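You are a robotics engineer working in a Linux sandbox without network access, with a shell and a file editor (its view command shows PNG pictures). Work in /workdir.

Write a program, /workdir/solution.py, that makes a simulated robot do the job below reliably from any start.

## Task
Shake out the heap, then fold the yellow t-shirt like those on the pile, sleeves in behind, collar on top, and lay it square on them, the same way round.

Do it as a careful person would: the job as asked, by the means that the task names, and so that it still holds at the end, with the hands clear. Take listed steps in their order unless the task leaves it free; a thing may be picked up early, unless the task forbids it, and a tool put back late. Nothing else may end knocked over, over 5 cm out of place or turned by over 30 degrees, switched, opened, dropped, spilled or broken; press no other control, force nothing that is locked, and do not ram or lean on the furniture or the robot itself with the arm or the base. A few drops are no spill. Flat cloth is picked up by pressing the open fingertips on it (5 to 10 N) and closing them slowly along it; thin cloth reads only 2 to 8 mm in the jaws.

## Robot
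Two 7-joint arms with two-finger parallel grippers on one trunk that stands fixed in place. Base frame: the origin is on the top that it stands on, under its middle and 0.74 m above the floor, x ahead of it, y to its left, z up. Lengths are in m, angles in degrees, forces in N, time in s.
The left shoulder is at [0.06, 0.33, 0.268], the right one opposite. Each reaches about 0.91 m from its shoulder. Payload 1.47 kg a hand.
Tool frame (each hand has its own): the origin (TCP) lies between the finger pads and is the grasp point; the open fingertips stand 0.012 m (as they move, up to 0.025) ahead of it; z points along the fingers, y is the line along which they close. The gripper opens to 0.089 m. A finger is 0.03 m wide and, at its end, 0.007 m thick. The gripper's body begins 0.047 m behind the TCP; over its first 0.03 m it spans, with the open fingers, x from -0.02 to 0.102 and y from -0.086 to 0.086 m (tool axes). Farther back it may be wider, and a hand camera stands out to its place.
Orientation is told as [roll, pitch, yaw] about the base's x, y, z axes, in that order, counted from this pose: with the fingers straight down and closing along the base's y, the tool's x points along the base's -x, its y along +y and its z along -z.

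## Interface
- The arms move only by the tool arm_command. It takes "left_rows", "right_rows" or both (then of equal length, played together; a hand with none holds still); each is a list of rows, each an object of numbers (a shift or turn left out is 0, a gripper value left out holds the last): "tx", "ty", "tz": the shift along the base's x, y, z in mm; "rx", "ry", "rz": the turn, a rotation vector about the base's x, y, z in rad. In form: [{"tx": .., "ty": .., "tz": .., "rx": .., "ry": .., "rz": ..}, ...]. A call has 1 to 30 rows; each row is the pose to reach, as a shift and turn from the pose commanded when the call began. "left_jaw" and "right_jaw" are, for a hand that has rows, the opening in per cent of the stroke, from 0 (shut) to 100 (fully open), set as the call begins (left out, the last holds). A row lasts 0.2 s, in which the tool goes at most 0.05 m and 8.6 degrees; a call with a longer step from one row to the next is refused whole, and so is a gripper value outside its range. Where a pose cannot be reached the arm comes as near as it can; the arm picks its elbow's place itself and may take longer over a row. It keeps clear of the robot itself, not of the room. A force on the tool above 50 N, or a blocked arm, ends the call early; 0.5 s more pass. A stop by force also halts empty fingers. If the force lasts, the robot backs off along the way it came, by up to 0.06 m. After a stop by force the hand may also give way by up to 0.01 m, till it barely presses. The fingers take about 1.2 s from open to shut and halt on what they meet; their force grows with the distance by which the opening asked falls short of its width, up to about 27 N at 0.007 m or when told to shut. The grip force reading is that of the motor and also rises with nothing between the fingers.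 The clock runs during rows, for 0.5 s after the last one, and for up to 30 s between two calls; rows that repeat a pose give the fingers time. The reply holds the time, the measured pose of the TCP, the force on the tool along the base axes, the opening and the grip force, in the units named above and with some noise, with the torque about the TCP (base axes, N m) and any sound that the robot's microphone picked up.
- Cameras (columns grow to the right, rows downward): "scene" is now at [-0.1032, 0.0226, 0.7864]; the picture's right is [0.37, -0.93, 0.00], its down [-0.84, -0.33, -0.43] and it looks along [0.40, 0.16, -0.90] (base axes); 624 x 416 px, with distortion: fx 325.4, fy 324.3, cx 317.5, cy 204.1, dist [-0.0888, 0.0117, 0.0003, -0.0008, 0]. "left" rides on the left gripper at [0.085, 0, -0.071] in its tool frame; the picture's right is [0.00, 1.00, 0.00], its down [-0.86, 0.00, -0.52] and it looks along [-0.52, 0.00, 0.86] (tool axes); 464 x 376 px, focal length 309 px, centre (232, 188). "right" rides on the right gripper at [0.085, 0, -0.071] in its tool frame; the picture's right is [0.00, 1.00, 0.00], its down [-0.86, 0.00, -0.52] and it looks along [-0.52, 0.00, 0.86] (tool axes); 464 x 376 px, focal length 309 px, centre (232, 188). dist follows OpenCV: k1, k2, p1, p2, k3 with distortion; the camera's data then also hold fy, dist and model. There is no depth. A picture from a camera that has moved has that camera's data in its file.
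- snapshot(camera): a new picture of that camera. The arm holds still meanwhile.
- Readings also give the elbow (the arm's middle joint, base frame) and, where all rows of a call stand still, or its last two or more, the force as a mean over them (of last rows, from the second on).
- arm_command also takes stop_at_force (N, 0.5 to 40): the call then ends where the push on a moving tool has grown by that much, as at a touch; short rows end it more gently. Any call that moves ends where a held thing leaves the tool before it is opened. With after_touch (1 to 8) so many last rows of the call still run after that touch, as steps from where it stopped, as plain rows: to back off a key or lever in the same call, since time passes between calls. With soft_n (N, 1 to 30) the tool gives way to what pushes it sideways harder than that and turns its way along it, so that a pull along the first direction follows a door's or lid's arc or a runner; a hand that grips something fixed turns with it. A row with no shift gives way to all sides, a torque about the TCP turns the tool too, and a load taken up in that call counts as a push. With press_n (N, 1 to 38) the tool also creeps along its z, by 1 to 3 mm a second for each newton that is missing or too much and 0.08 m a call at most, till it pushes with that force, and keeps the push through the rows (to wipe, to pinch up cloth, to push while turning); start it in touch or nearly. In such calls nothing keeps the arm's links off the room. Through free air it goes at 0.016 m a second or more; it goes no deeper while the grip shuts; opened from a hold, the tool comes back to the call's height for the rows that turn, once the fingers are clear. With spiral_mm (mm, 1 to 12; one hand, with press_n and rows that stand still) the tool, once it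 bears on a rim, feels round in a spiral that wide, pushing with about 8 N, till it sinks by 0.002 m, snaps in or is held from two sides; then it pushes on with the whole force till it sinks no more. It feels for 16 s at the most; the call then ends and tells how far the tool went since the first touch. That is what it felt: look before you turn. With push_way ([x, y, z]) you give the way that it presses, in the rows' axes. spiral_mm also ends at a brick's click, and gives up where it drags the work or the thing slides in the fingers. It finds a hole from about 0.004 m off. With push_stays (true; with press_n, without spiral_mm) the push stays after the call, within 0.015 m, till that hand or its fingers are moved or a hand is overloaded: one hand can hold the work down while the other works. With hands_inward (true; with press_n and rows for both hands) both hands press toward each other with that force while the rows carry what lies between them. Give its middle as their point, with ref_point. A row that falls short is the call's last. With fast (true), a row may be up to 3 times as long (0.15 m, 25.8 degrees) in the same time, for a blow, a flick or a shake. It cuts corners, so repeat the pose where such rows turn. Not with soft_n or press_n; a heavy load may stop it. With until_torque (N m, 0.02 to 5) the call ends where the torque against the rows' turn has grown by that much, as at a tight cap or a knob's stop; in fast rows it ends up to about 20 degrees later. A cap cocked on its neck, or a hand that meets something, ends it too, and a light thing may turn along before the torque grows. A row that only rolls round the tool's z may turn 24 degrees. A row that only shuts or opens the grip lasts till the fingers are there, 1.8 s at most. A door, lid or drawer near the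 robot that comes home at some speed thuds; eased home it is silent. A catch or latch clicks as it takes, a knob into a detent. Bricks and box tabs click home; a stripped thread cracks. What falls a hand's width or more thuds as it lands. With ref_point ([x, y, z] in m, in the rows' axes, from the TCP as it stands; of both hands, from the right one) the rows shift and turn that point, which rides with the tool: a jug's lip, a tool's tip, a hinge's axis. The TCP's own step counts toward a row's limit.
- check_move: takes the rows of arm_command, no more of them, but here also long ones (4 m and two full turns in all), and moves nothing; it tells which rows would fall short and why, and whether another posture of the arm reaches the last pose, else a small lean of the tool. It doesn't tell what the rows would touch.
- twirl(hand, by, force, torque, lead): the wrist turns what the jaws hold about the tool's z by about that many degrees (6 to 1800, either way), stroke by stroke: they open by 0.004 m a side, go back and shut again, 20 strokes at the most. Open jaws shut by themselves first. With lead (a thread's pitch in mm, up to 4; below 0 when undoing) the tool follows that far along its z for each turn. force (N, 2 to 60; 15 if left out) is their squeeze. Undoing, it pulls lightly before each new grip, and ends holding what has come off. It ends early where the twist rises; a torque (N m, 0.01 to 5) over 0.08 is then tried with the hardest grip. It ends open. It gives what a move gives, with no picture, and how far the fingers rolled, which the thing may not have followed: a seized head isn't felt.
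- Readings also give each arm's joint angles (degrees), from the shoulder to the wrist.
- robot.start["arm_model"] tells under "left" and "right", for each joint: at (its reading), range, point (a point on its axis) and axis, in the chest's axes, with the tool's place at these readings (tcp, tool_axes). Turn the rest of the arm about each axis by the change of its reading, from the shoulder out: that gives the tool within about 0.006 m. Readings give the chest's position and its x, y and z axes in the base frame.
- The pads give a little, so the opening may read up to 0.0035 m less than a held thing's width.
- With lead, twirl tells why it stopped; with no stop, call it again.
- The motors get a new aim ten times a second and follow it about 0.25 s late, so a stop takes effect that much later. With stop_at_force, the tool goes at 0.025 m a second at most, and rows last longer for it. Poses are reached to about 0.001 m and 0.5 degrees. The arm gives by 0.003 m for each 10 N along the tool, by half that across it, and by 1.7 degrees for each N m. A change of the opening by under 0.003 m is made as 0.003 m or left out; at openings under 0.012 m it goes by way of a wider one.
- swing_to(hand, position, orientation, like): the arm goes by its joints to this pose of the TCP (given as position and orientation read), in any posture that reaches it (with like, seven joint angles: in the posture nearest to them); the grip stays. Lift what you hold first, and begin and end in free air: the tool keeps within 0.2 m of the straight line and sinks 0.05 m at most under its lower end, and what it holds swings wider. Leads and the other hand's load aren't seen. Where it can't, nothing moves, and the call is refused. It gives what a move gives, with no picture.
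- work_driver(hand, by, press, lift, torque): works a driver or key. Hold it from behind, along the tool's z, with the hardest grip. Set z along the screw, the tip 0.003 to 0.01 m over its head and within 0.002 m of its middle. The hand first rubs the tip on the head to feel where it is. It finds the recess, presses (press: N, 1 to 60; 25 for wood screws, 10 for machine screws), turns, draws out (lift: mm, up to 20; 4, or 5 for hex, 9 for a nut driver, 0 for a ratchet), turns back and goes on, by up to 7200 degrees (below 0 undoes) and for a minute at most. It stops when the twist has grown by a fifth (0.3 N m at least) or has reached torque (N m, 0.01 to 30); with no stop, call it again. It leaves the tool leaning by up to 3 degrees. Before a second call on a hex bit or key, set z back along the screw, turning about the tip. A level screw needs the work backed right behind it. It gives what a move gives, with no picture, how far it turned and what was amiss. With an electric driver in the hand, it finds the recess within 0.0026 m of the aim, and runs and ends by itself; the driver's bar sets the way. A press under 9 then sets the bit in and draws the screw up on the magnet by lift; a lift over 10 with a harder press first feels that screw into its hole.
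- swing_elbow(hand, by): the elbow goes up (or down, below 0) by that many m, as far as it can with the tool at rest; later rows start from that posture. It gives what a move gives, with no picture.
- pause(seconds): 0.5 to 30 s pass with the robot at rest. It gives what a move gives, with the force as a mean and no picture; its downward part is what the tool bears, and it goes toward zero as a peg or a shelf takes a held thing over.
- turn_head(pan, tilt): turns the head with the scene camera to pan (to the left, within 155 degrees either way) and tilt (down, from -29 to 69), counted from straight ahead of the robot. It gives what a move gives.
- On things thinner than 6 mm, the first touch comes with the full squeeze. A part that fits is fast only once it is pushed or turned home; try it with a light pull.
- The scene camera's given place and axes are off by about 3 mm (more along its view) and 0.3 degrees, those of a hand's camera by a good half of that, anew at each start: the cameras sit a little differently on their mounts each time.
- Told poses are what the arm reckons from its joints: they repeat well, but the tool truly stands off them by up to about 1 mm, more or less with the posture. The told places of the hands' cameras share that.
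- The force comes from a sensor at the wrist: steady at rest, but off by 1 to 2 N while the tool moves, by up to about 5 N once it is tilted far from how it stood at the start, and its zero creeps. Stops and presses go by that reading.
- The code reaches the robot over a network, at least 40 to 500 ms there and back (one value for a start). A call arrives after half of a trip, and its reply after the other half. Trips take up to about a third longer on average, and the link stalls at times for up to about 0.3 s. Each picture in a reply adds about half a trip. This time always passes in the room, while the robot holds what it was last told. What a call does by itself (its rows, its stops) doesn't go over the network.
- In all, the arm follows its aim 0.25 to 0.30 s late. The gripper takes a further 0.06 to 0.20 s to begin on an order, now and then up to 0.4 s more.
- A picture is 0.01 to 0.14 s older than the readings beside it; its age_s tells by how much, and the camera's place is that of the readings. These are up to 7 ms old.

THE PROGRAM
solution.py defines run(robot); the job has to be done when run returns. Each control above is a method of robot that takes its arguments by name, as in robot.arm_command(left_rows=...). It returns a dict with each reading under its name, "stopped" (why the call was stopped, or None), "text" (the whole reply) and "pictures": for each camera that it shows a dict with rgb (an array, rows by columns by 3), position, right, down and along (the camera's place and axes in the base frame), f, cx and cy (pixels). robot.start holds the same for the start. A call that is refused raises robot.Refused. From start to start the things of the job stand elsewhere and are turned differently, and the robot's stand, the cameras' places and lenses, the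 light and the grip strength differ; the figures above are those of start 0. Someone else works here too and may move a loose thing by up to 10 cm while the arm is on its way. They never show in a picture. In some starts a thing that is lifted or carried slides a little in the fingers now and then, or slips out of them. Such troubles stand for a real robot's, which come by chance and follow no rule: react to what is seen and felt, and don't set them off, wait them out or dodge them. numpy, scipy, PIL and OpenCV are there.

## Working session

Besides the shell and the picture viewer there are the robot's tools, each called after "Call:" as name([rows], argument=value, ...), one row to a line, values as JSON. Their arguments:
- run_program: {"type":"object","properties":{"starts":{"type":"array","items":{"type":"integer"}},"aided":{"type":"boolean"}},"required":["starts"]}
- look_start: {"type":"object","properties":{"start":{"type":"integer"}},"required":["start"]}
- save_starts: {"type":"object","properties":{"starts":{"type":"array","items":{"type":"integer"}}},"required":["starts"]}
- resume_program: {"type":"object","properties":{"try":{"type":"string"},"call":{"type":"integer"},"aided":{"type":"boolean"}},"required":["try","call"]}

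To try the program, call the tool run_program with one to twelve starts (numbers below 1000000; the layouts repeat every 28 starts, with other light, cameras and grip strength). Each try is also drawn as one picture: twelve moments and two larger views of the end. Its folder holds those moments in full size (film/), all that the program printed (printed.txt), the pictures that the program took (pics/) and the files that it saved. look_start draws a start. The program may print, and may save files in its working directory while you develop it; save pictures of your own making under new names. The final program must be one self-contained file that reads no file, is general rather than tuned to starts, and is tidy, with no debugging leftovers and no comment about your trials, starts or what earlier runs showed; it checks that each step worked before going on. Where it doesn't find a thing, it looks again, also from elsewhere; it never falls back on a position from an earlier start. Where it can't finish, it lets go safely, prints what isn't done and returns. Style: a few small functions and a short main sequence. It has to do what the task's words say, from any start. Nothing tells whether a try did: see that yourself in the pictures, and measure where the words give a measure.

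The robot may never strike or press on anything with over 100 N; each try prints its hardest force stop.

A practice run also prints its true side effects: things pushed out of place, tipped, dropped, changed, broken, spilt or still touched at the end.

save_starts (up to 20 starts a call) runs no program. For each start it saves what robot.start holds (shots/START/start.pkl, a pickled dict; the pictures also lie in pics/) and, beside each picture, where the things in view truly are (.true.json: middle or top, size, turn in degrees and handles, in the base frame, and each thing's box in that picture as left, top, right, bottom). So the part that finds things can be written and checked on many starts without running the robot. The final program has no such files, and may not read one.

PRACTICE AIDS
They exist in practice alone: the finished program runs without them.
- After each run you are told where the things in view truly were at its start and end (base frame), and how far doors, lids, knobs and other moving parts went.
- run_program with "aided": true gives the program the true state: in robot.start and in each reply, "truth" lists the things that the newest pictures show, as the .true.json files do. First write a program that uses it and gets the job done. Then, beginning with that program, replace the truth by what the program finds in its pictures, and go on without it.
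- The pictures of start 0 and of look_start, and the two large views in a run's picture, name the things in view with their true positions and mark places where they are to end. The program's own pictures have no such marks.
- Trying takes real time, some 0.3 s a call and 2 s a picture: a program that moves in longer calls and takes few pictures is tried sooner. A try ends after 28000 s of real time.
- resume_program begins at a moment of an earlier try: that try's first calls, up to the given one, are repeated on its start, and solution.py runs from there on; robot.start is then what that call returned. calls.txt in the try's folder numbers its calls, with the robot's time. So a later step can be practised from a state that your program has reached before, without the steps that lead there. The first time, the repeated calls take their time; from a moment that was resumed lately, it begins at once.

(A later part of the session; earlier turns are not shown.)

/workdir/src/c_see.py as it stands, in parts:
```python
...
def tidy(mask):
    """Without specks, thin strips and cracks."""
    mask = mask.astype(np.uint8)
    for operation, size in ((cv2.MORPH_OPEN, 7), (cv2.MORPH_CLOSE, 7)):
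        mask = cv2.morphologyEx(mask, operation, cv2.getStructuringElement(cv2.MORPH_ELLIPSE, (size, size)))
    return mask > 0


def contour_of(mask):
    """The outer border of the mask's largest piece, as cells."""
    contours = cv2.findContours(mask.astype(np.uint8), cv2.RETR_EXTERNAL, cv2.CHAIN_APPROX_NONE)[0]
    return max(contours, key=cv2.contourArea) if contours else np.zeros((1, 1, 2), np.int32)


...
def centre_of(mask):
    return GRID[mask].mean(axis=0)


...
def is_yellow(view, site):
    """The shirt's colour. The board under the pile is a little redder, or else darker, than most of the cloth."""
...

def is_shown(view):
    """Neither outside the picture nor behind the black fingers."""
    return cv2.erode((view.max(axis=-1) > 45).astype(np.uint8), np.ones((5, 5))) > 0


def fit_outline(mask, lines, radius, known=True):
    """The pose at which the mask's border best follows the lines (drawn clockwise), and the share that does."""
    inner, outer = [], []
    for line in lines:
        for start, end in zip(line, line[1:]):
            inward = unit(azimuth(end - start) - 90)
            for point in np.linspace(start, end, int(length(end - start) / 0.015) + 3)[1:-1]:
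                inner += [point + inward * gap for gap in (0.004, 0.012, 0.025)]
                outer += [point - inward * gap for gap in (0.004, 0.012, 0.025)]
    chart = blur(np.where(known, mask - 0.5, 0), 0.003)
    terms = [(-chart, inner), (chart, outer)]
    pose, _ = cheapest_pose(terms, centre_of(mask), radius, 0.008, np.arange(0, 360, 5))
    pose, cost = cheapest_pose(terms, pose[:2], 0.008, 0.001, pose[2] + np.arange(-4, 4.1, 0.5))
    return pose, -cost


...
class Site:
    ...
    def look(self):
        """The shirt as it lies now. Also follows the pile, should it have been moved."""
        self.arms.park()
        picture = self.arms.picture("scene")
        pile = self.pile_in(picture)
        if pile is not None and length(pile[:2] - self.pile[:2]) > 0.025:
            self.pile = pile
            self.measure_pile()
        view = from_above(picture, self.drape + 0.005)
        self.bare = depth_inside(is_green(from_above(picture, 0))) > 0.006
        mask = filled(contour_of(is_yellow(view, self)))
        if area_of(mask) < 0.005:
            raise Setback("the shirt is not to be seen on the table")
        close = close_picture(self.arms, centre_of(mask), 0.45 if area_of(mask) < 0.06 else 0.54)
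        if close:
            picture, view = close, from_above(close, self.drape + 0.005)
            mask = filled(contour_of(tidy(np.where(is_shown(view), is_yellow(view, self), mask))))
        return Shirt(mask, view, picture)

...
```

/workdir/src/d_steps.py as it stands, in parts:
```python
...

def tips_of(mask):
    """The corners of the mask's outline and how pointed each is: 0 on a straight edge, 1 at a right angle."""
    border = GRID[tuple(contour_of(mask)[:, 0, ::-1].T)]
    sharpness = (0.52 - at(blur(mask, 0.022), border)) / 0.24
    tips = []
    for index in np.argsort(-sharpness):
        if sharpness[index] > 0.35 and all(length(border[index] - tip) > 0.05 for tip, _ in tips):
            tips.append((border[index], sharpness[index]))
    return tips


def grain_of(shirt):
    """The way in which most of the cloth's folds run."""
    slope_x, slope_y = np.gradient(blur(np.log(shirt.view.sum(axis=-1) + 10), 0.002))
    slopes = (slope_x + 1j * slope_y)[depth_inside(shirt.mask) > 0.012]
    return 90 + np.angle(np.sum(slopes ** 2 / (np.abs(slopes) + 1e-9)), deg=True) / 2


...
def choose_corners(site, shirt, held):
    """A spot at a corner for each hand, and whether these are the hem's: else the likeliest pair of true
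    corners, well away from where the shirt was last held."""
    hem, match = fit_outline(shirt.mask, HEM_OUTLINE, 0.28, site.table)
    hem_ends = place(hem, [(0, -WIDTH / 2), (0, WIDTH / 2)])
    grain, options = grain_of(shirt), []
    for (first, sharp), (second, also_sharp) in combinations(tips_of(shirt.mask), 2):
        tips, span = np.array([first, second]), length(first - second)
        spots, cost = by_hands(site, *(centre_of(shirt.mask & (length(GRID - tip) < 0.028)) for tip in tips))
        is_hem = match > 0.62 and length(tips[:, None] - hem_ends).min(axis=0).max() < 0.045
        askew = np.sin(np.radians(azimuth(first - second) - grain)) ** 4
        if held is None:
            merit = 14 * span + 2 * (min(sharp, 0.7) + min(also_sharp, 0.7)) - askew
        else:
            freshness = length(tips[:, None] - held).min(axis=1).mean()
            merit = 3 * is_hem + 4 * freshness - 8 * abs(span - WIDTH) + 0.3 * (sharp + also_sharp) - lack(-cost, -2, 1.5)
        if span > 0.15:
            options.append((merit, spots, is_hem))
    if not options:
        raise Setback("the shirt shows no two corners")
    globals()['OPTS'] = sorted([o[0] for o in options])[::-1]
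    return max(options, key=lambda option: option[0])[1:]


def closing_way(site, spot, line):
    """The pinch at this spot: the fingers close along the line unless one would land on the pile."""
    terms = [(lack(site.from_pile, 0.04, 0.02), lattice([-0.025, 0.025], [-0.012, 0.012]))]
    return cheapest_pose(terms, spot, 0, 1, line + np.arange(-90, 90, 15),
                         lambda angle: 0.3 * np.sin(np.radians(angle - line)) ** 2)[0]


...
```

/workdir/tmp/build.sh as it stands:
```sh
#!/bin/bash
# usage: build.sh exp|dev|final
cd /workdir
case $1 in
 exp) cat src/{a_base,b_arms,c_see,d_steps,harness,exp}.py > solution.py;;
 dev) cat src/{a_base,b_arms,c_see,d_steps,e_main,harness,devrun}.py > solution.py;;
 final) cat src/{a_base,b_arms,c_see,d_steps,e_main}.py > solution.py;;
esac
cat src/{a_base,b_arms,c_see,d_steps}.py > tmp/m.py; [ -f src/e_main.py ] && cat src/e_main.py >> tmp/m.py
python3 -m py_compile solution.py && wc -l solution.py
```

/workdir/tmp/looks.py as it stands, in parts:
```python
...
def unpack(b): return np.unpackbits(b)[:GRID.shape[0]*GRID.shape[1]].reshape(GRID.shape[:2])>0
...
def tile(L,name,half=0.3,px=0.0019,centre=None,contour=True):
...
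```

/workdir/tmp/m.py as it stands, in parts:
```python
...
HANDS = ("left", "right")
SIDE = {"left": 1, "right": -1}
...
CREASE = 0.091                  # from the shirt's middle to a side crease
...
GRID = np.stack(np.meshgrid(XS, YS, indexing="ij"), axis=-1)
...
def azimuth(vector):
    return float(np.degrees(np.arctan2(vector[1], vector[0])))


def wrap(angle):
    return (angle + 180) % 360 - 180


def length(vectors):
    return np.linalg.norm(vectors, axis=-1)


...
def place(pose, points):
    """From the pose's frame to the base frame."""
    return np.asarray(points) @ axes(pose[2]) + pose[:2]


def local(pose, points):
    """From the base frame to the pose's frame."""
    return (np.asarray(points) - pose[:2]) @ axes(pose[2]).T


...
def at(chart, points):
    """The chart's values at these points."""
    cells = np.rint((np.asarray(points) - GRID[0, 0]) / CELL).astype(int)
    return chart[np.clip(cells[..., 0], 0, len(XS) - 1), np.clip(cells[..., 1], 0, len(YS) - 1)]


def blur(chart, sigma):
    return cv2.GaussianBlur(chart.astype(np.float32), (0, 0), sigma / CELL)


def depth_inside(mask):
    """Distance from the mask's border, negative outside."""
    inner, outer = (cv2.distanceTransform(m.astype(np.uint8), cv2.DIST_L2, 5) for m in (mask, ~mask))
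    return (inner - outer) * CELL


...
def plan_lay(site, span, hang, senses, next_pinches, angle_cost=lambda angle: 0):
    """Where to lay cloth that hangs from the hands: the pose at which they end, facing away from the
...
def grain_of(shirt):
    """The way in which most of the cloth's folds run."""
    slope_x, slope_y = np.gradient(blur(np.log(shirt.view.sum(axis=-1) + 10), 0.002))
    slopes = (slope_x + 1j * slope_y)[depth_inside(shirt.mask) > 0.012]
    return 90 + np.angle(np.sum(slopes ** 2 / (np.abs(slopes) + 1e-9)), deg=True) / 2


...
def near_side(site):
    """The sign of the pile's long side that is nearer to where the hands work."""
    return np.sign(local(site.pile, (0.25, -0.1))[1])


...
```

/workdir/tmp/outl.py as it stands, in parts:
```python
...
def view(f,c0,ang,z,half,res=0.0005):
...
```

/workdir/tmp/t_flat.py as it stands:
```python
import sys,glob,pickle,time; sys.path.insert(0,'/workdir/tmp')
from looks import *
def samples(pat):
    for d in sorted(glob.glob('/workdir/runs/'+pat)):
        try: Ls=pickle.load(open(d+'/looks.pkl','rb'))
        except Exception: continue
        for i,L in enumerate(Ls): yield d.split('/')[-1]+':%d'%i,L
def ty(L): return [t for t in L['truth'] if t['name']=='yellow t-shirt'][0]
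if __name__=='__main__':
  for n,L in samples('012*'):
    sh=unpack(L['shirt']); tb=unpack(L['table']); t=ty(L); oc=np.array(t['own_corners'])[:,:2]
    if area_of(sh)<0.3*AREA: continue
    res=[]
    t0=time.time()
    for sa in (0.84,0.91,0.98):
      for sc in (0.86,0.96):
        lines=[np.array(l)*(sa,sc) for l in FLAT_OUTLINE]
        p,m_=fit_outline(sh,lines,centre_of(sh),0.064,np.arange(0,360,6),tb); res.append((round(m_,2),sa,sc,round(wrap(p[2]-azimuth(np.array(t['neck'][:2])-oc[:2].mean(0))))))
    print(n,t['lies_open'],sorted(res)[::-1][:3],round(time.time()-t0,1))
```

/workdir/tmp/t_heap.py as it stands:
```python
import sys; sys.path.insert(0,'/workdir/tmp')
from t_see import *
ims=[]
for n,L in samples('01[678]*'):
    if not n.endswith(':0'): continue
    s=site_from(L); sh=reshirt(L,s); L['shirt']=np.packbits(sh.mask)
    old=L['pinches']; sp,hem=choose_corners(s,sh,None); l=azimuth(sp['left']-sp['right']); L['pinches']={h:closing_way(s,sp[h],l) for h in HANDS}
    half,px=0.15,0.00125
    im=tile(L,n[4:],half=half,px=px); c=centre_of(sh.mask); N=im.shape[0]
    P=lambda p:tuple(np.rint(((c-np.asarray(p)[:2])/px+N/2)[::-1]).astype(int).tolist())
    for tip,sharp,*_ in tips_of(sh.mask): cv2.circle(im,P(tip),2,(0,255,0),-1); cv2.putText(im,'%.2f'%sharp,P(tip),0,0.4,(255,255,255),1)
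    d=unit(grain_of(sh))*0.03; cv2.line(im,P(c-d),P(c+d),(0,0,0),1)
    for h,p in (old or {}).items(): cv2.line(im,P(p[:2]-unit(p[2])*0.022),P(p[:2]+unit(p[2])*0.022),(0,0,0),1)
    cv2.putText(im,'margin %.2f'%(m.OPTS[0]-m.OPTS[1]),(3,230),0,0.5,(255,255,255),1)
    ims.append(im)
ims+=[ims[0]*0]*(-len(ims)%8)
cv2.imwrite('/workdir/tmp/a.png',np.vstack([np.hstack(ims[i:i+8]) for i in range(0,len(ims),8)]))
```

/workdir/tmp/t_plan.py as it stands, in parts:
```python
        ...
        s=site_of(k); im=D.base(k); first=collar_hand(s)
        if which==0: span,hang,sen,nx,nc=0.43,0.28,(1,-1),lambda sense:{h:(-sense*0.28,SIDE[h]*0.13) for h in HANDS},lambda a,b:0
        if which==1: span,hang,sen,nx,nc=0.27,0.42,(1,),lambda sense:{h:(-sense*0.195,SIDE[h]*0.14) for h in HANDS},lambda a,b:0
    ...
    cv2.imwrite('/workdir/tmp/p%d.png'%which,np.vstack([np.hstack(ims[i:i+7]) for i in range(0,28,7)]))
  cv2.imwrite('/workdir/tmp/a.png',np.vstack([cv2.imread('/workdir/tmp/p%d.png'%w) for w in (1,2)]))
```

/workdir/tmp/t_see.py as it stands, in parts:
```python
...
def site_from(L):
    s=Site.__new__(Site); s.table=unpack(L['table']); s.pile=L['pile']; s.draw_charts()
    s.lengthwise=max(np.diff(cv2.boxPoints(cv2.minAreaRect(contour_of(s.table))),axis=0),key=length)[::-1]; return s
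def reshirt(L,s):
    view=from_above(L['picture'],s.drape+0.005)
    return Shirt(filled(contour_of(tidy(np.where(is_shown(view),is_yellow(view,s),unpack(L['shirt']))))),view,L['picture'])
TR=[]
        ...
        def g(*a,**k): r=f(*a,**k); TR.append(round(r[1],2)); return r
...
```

View /workdir/tmp/a.png

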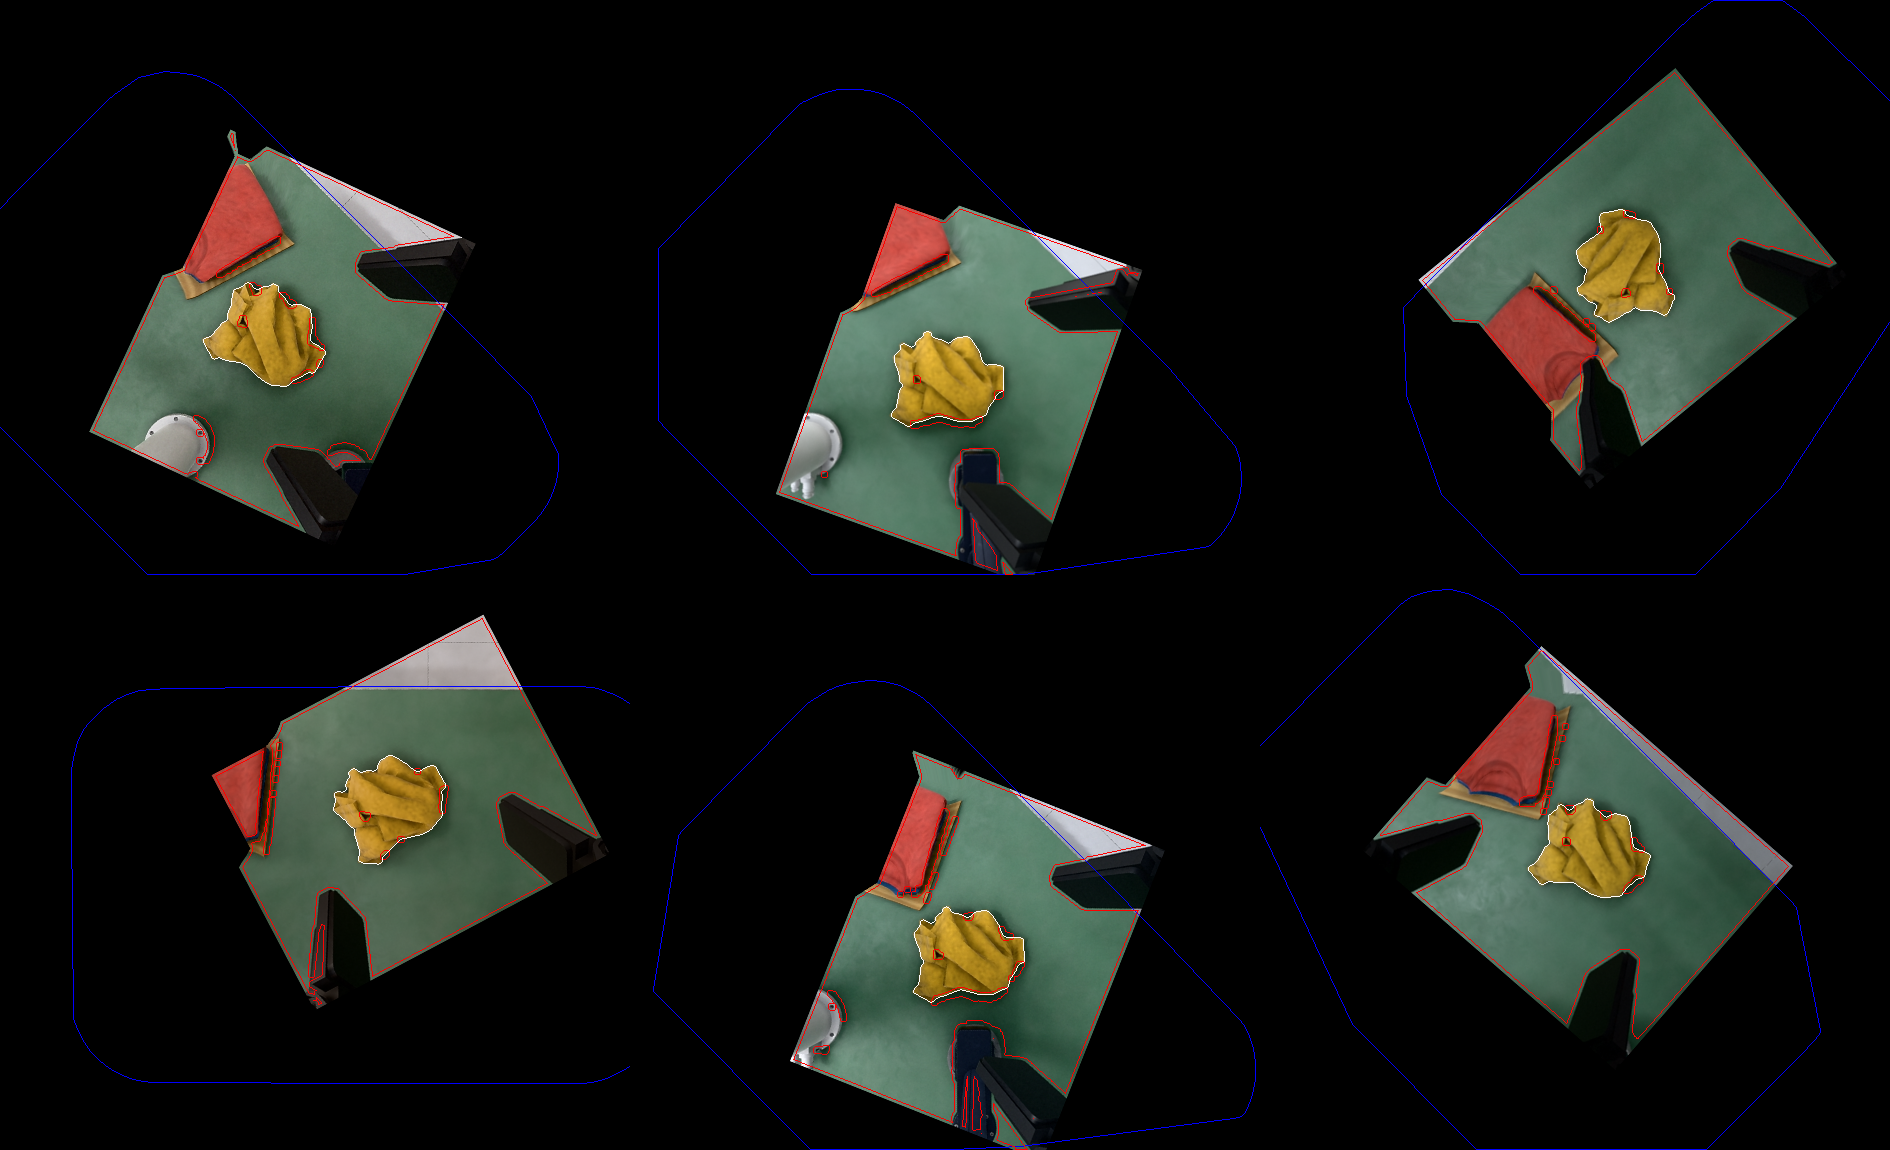

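```bash
cd /workdir && python3 - <<'EOF'
p='src/c_see.py'; s=open(p).read()
a=s.index('def is_shown'); b=s.index('def fit_outline')
s=s[:a]+'''def is_hidden(view):
    """Outside the picture or behind the black fingers."""
    return depth_inside(tidy(view.max(axis=-1) < 42)) > -0.006


'''+s[b:]
s=s.replace("tidy(np.where(is_shown(view), is_yellow(view, self), mask))","tidy(is_yellow(view, self) | is_hidden(view) & mask)")
open(p,'w').write(s)
p='tmp/t_see.py'; s=open(p).read()
s=s.replace("tidy(np.where(is_shown(view),is_yellow(view,s),unpack(L['shirt'])))","tidy(is_yellow(view,s)|is_hidden(view)&unpack(L['shirt']))")
open(p,'w').write(s)
EOF
bash tmp/build.sh dev
cat > tmp/t_heap3.py <<'EOF'
import sys; sys.path.insert(0,'/workdir/tmp')
from t_see import *
from itertools import product
data={}
def tips(mask,sg,sep):
    border = GRID[tuple(contour_of(mask)[:, 0, ::-1].T)]
    sharpness = (0.52 - at(blur(mask, sg), border)) / 0.24; out=[]
    for index in np.argsort(-sharpness):
        if sharpness[index] > 0.35 and all(length(border[index] - tip) > sep for tip, _ in out): out.append((border[index], sharpness[index]))
    return out
for n,L in list(samples('01[23678]*')):
    if not n.endswith(':0'): continue
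    s=site_from(L); sh=reshirt(L,s); oc=np.array(ty(L)['own_corners'])[:,:2]; g=grain_of(sh); c=centre_of(sh.mask)
    pose=np.array([*(oc[2]+oc[3])/2,azimuth(oc[3]-oc[2])])
    for sg in (0.016,0.022,0.028):
        F=[]
        for (a,sa),(b,sb) in combinations(tips(sh.mask,sg,0.045),2):
            la,lb=sorted(local(pose,[a,b]).tolist()); good=length(np.array(la)-(-0.103,-0.005))<0.033 and length(np.array(lb)-(0.11,0.025))<0.04
            F.append([good,length(a-b),sa,sb,abs(np.sin(np.radians(azimuth(a-b)-g)))])
        data.setdefault(sg,[]).append((n,np.array(F)))
pickle.dump(data,open('/workdir/tmp/heap.pkl','wb'))
res=[]
for sg,cap,ws,pw,wa in product(data,(0.65,0.7,0.75,0.8,0.85),(1,2,3,4,6),(2,4,6,8),(1,1.5,2,3)):
    ms=[]
    for n,F in data[sg]:
        me=14*F[:,1]+ws*(np.minimum(F[:,2],cap)+np.minimum(F[:,3],cap))-wa*F[:,4]**pw; g=F[:,0]>0
        ms.append((me[g].max() if g.any() else -9)-me[~g].max())
    ms=np.array(ms)/np.sqrt(1+(ws/3)**2); res.append((round(np.sort(ms)[:3].mean(),3),(ms<0).sum(),round(np.median(ms),2),sg,cap,ws,pw,wa,[data[sg][i][0] for i in np.argsort(ms)[:3]]))
for r in sorted(res)[::-1][:12]: print(r)
EOF
python3 tmp/t_heap3.py
```

```text
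905 solution.py
(np.float64(0.143), np.int64(0), np.float64(0.27), 0.016, 0.65, 4, 8, 1.5, ['018_start136:0', '017_start125:0', '017_start127:0'])
(np.float64(0.126), np.int64(0), np.float64(0.27), 0.016, 0.65, 4, 8, 2, ['018_start136:0', '016_start112:0', '012_start0:0'])
(np.float64(0.119), np.int64(0), np.float64(0.27), 0.016, 0.65, 3, 8, 1.5, ['017_start135:0', '017_start127:0', '016_start123:0'])
(np.float64(0.116), np.int64(0), np.float64(0.29), 0.016, 0.75, 2, 8, 1.5, ['016_start112:0', '012_start0:0', '018_start136:0'])
(np.float64(0.11), np.int64(0), np.float64(0.24), 0.016, 0.7, 2, 8, 1.5, ['017_start135:0', '017_start127:0', '017_start132:0'])
(np.float64(0.106), np.int64(0), np.float64(0.25), 0.016, 0.65, 3, 8, 2, ['017_start135:0', '017_start127:0', '016_start123:0'])
(np.float64(0.101), np.int64(0), np.float64(0.32), 0.016, 0.7, 3, 8, 1.5, ['016_start112:0', '018_start136:0', '012_start0:0'])
(np.float64(0.099), np.int64(0), np.float64(0.25), 0.022, 0.65, 4, 8, 1.5, ['016_start112:0', '017_start132:0', '017_start135:0'])
(np.float64(0.097), np.int64(0), np.float64(0.24), 0.016, 0.65, 4, 6, 1.5, ['018_start136:0', '016_start112:0', '017_start135:0'])
(np.float64(0.094), np.int64(0), np.float64(0.22), 0.016, 0.7, 2, 8, 2, ['017_start135:0', '017_start127:0', '017_start132:0'])
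(np.float64(0.091), np.int64(0), np.float64(0.24), 0.022, 0.65, 4, 8, 2, ['016_start112:0', '017_start135:0', '017_start132:0'])
(np.float64(0.087), np.int64(0), np.float64(0.28), 0.022, 0.7, 3, 8, 1.5, ['016_start112:0', '012_start0:0', '018_start140:0'])
```

```bash
cd /workdir && python3 - <<'EOF'
p='src/d_steps.py'; s=open(p).read()
s=s.replace("at(blur(mask, 0.022), border)","at(blur(mask, 0.016), border)").replace("length(border[index] - tip) > 0.05","length(border[index] - tip) > 0.045")
s=s.replace("- grain)) ** 4","- grain)) ** 8").replace("14 * span + 2 * (min(sharp, 0.7) + min(also_sharp, 0.7)) - askew","14 * span + 3.5 * (min(sharp, 0.67) + min(also_sharp, 0.67)) - 1.5 * askew")
open(p,'w').write(s)
EOF
bash tmp/build.sh dev; python3 tmp/t_heap.py
```

```text
905 solution.py
```

View /workdir/tmp/a.png

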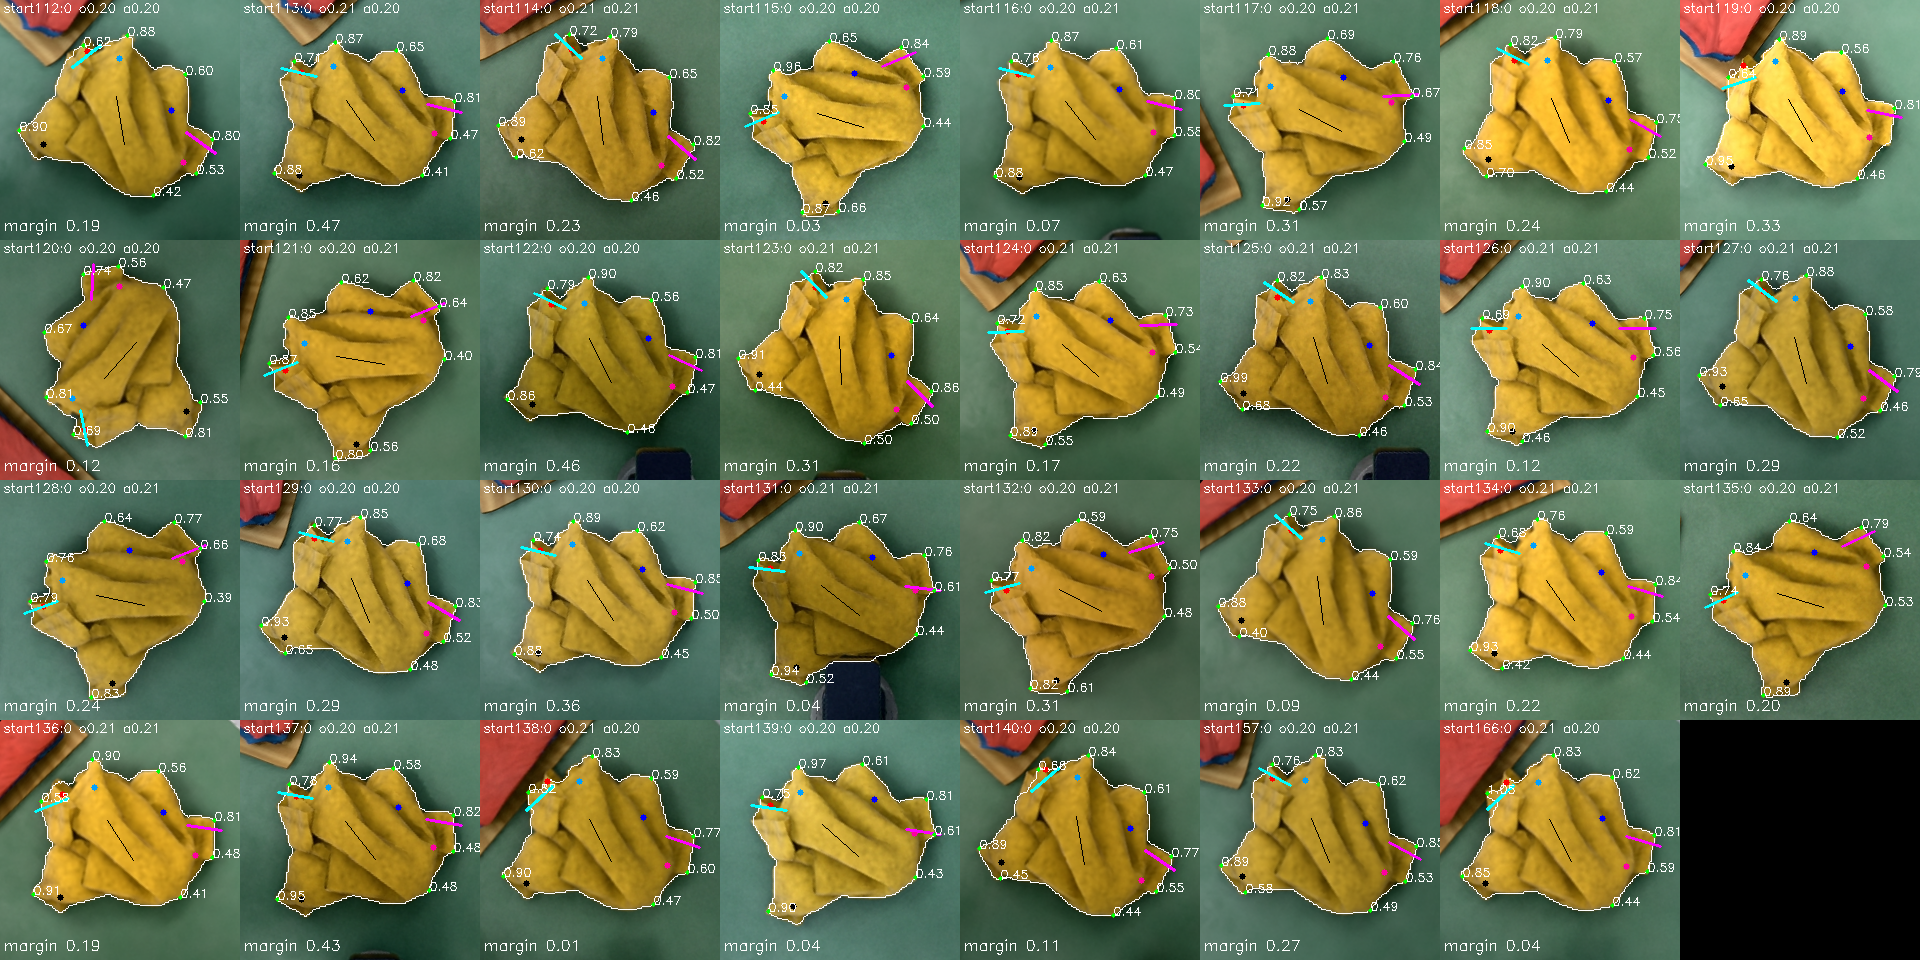

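```bash
cd /workdir && cat > tmp/t_zoom.py <<'EOF'
import sys; sys.path.insert(0,'/workdir/tmp')
from t_see import *
ims=[]
for n,L in samples(sys.argv[1]):
    if not n.endswith(':0') or (len(sys.argv)>2 and not any('t'+k+':' in n for k in sys.argv[2].split(','))): continue
    s=site_from(L); sh=reshirt(L,s); L['shirt']=np.packbits(sh.mask); old=L['pinches']
    sp,hem=choose_corners(s,sh,None); l=azimuth(sp['left']-sp['right']); new={h:closing_way(s,sp[h],l) for h in HANDS}; L['pinches']=None
    for h in HANDS:
        c=sp[h]; px=0.0005; im=tile(L,n[9:]+h[0],half=0.06,px=px,centre=c,contour=False); N=im.shape[0]
        P=lambda p:np.rint(((c-np.asarray(p)[...,:2])/px+N/2)[...,::-1]).astype(np.int32)
        for pp,op,col in ((new[h],0.031,(255,255,0)),)+(((old[h],0.045,(0,0,0)),) if old else ()):
            for sg in (-1,1): cv2.polylines(im,[P(place(pp,[(sg*op/2,-.011),(sg*op/2,.011),(sg*(op/2+.007),.011),(sg*(op/2+.007),-.011)]))],True,col,1)
        ims.append(im)
ims+=[ims[0]*0]*(-len(ims)%8)
cv2.imwrite('/workdir/tmp/a.png',np.vstack([np.hstack(ims[i:i+8]) for i in range(0,len(ims),8)]))
EOF
python3 - <<'EOF'
p='/workdir/src/d_steps.py'; s=open(p).read()
a=s.index('def tips_of'); b=s.index('def grain_of')
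s=s[:a]+'''def tips_of(mask):
    """The corners of the mask's outline and how pointed each is: 0 on a straight edge, 1 at a right angle."""
    border = GRID[tuple(contour_of(mask)[:, 0, ::-1].T)]
    walked = np.cumsum(length(border - np.roll(border, 1, axis=0)))
    sharpness = (0.52 - at(blur(mask, 0.016), border)) / 0.24
    tips = []
    for index in np.argsort(-sharpness):
        apart = np.abs(walked[tips] - walked[index])
        if sharpness[index] > 0.45 and (np.minimum(apart, walked[-1] - apart) > 0.058).all():
            tips.append(index)
    return list(zip(border[tips], sharpness[tips]))


'''+s[b:]
open(p,'w').write(s)
EOF
bash tmp/build.sh dev; python3 tmp/t_zoom.py '013*'
```

```text
907 solution.py
```

View /workdir/tmp/a.png

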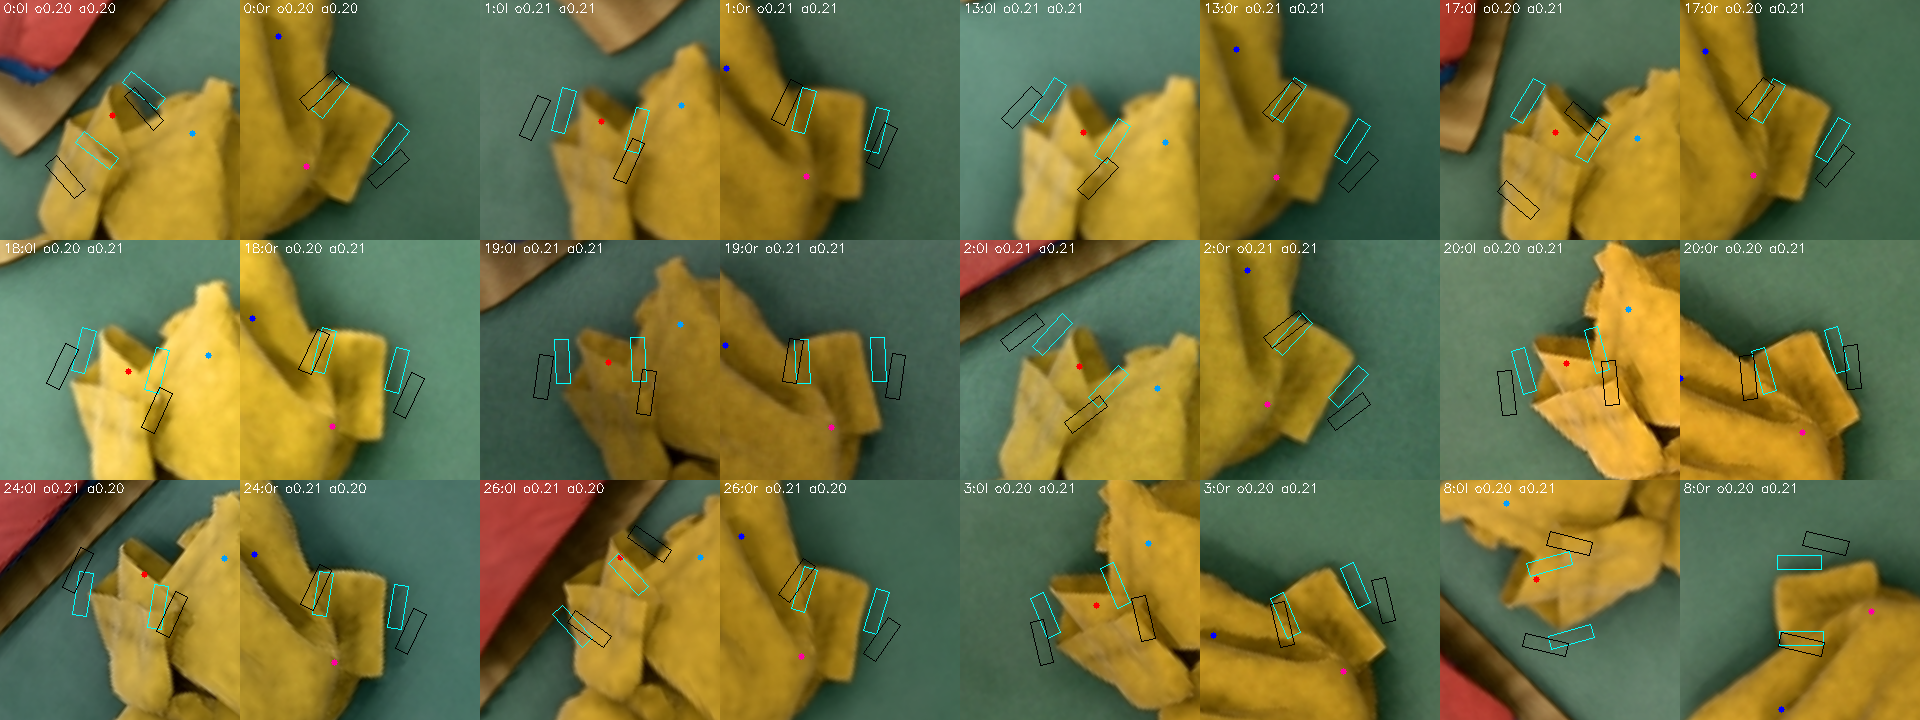

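```bash
cd /workdir && python3 - <<'EOF'
p='tmp/t_plan.py'; s=open(p).read()
a=s.index("        if which==0"); b=s.index("        cv2.polylines")
s=s[:a]+'''        nc=lambda a:0
        if which==0: span,hang,sen,nx=0.41,0.26,(1,-1),lambda sense:{h:(-sense*0.24,SIDE[h]*0.15) for h in HANDS}
        if which==1: span,hang,sen,nx=0.27,0.40,(1,),lambda sense:{h:(-sense*0.165,SIDE[h]*0.125) for h in HANDS}
        if which==2: span,hang,sen,nx,nc=0.27,0.215,(1,),lambda sense:{h:(sense*(-0.155 if h==first else 0.018),-sense*near_side(s)*CREASE) for h in HANDS},lambda angle:(wrap(angle+90+90*SIDE[first]-90)/85)**6
        pose,sense=plan_lay(s,span,hang,sen,nx,nc)
'''+s[b:]
s=s.replace("for w in (1,2)","for w in (0,1)")
open(p,'w').write(s)
EOF
time python3 tmp/t_plan.py
```

```text
real	0m39.359s
user	0m39.310s
sys	0m0.240s
```

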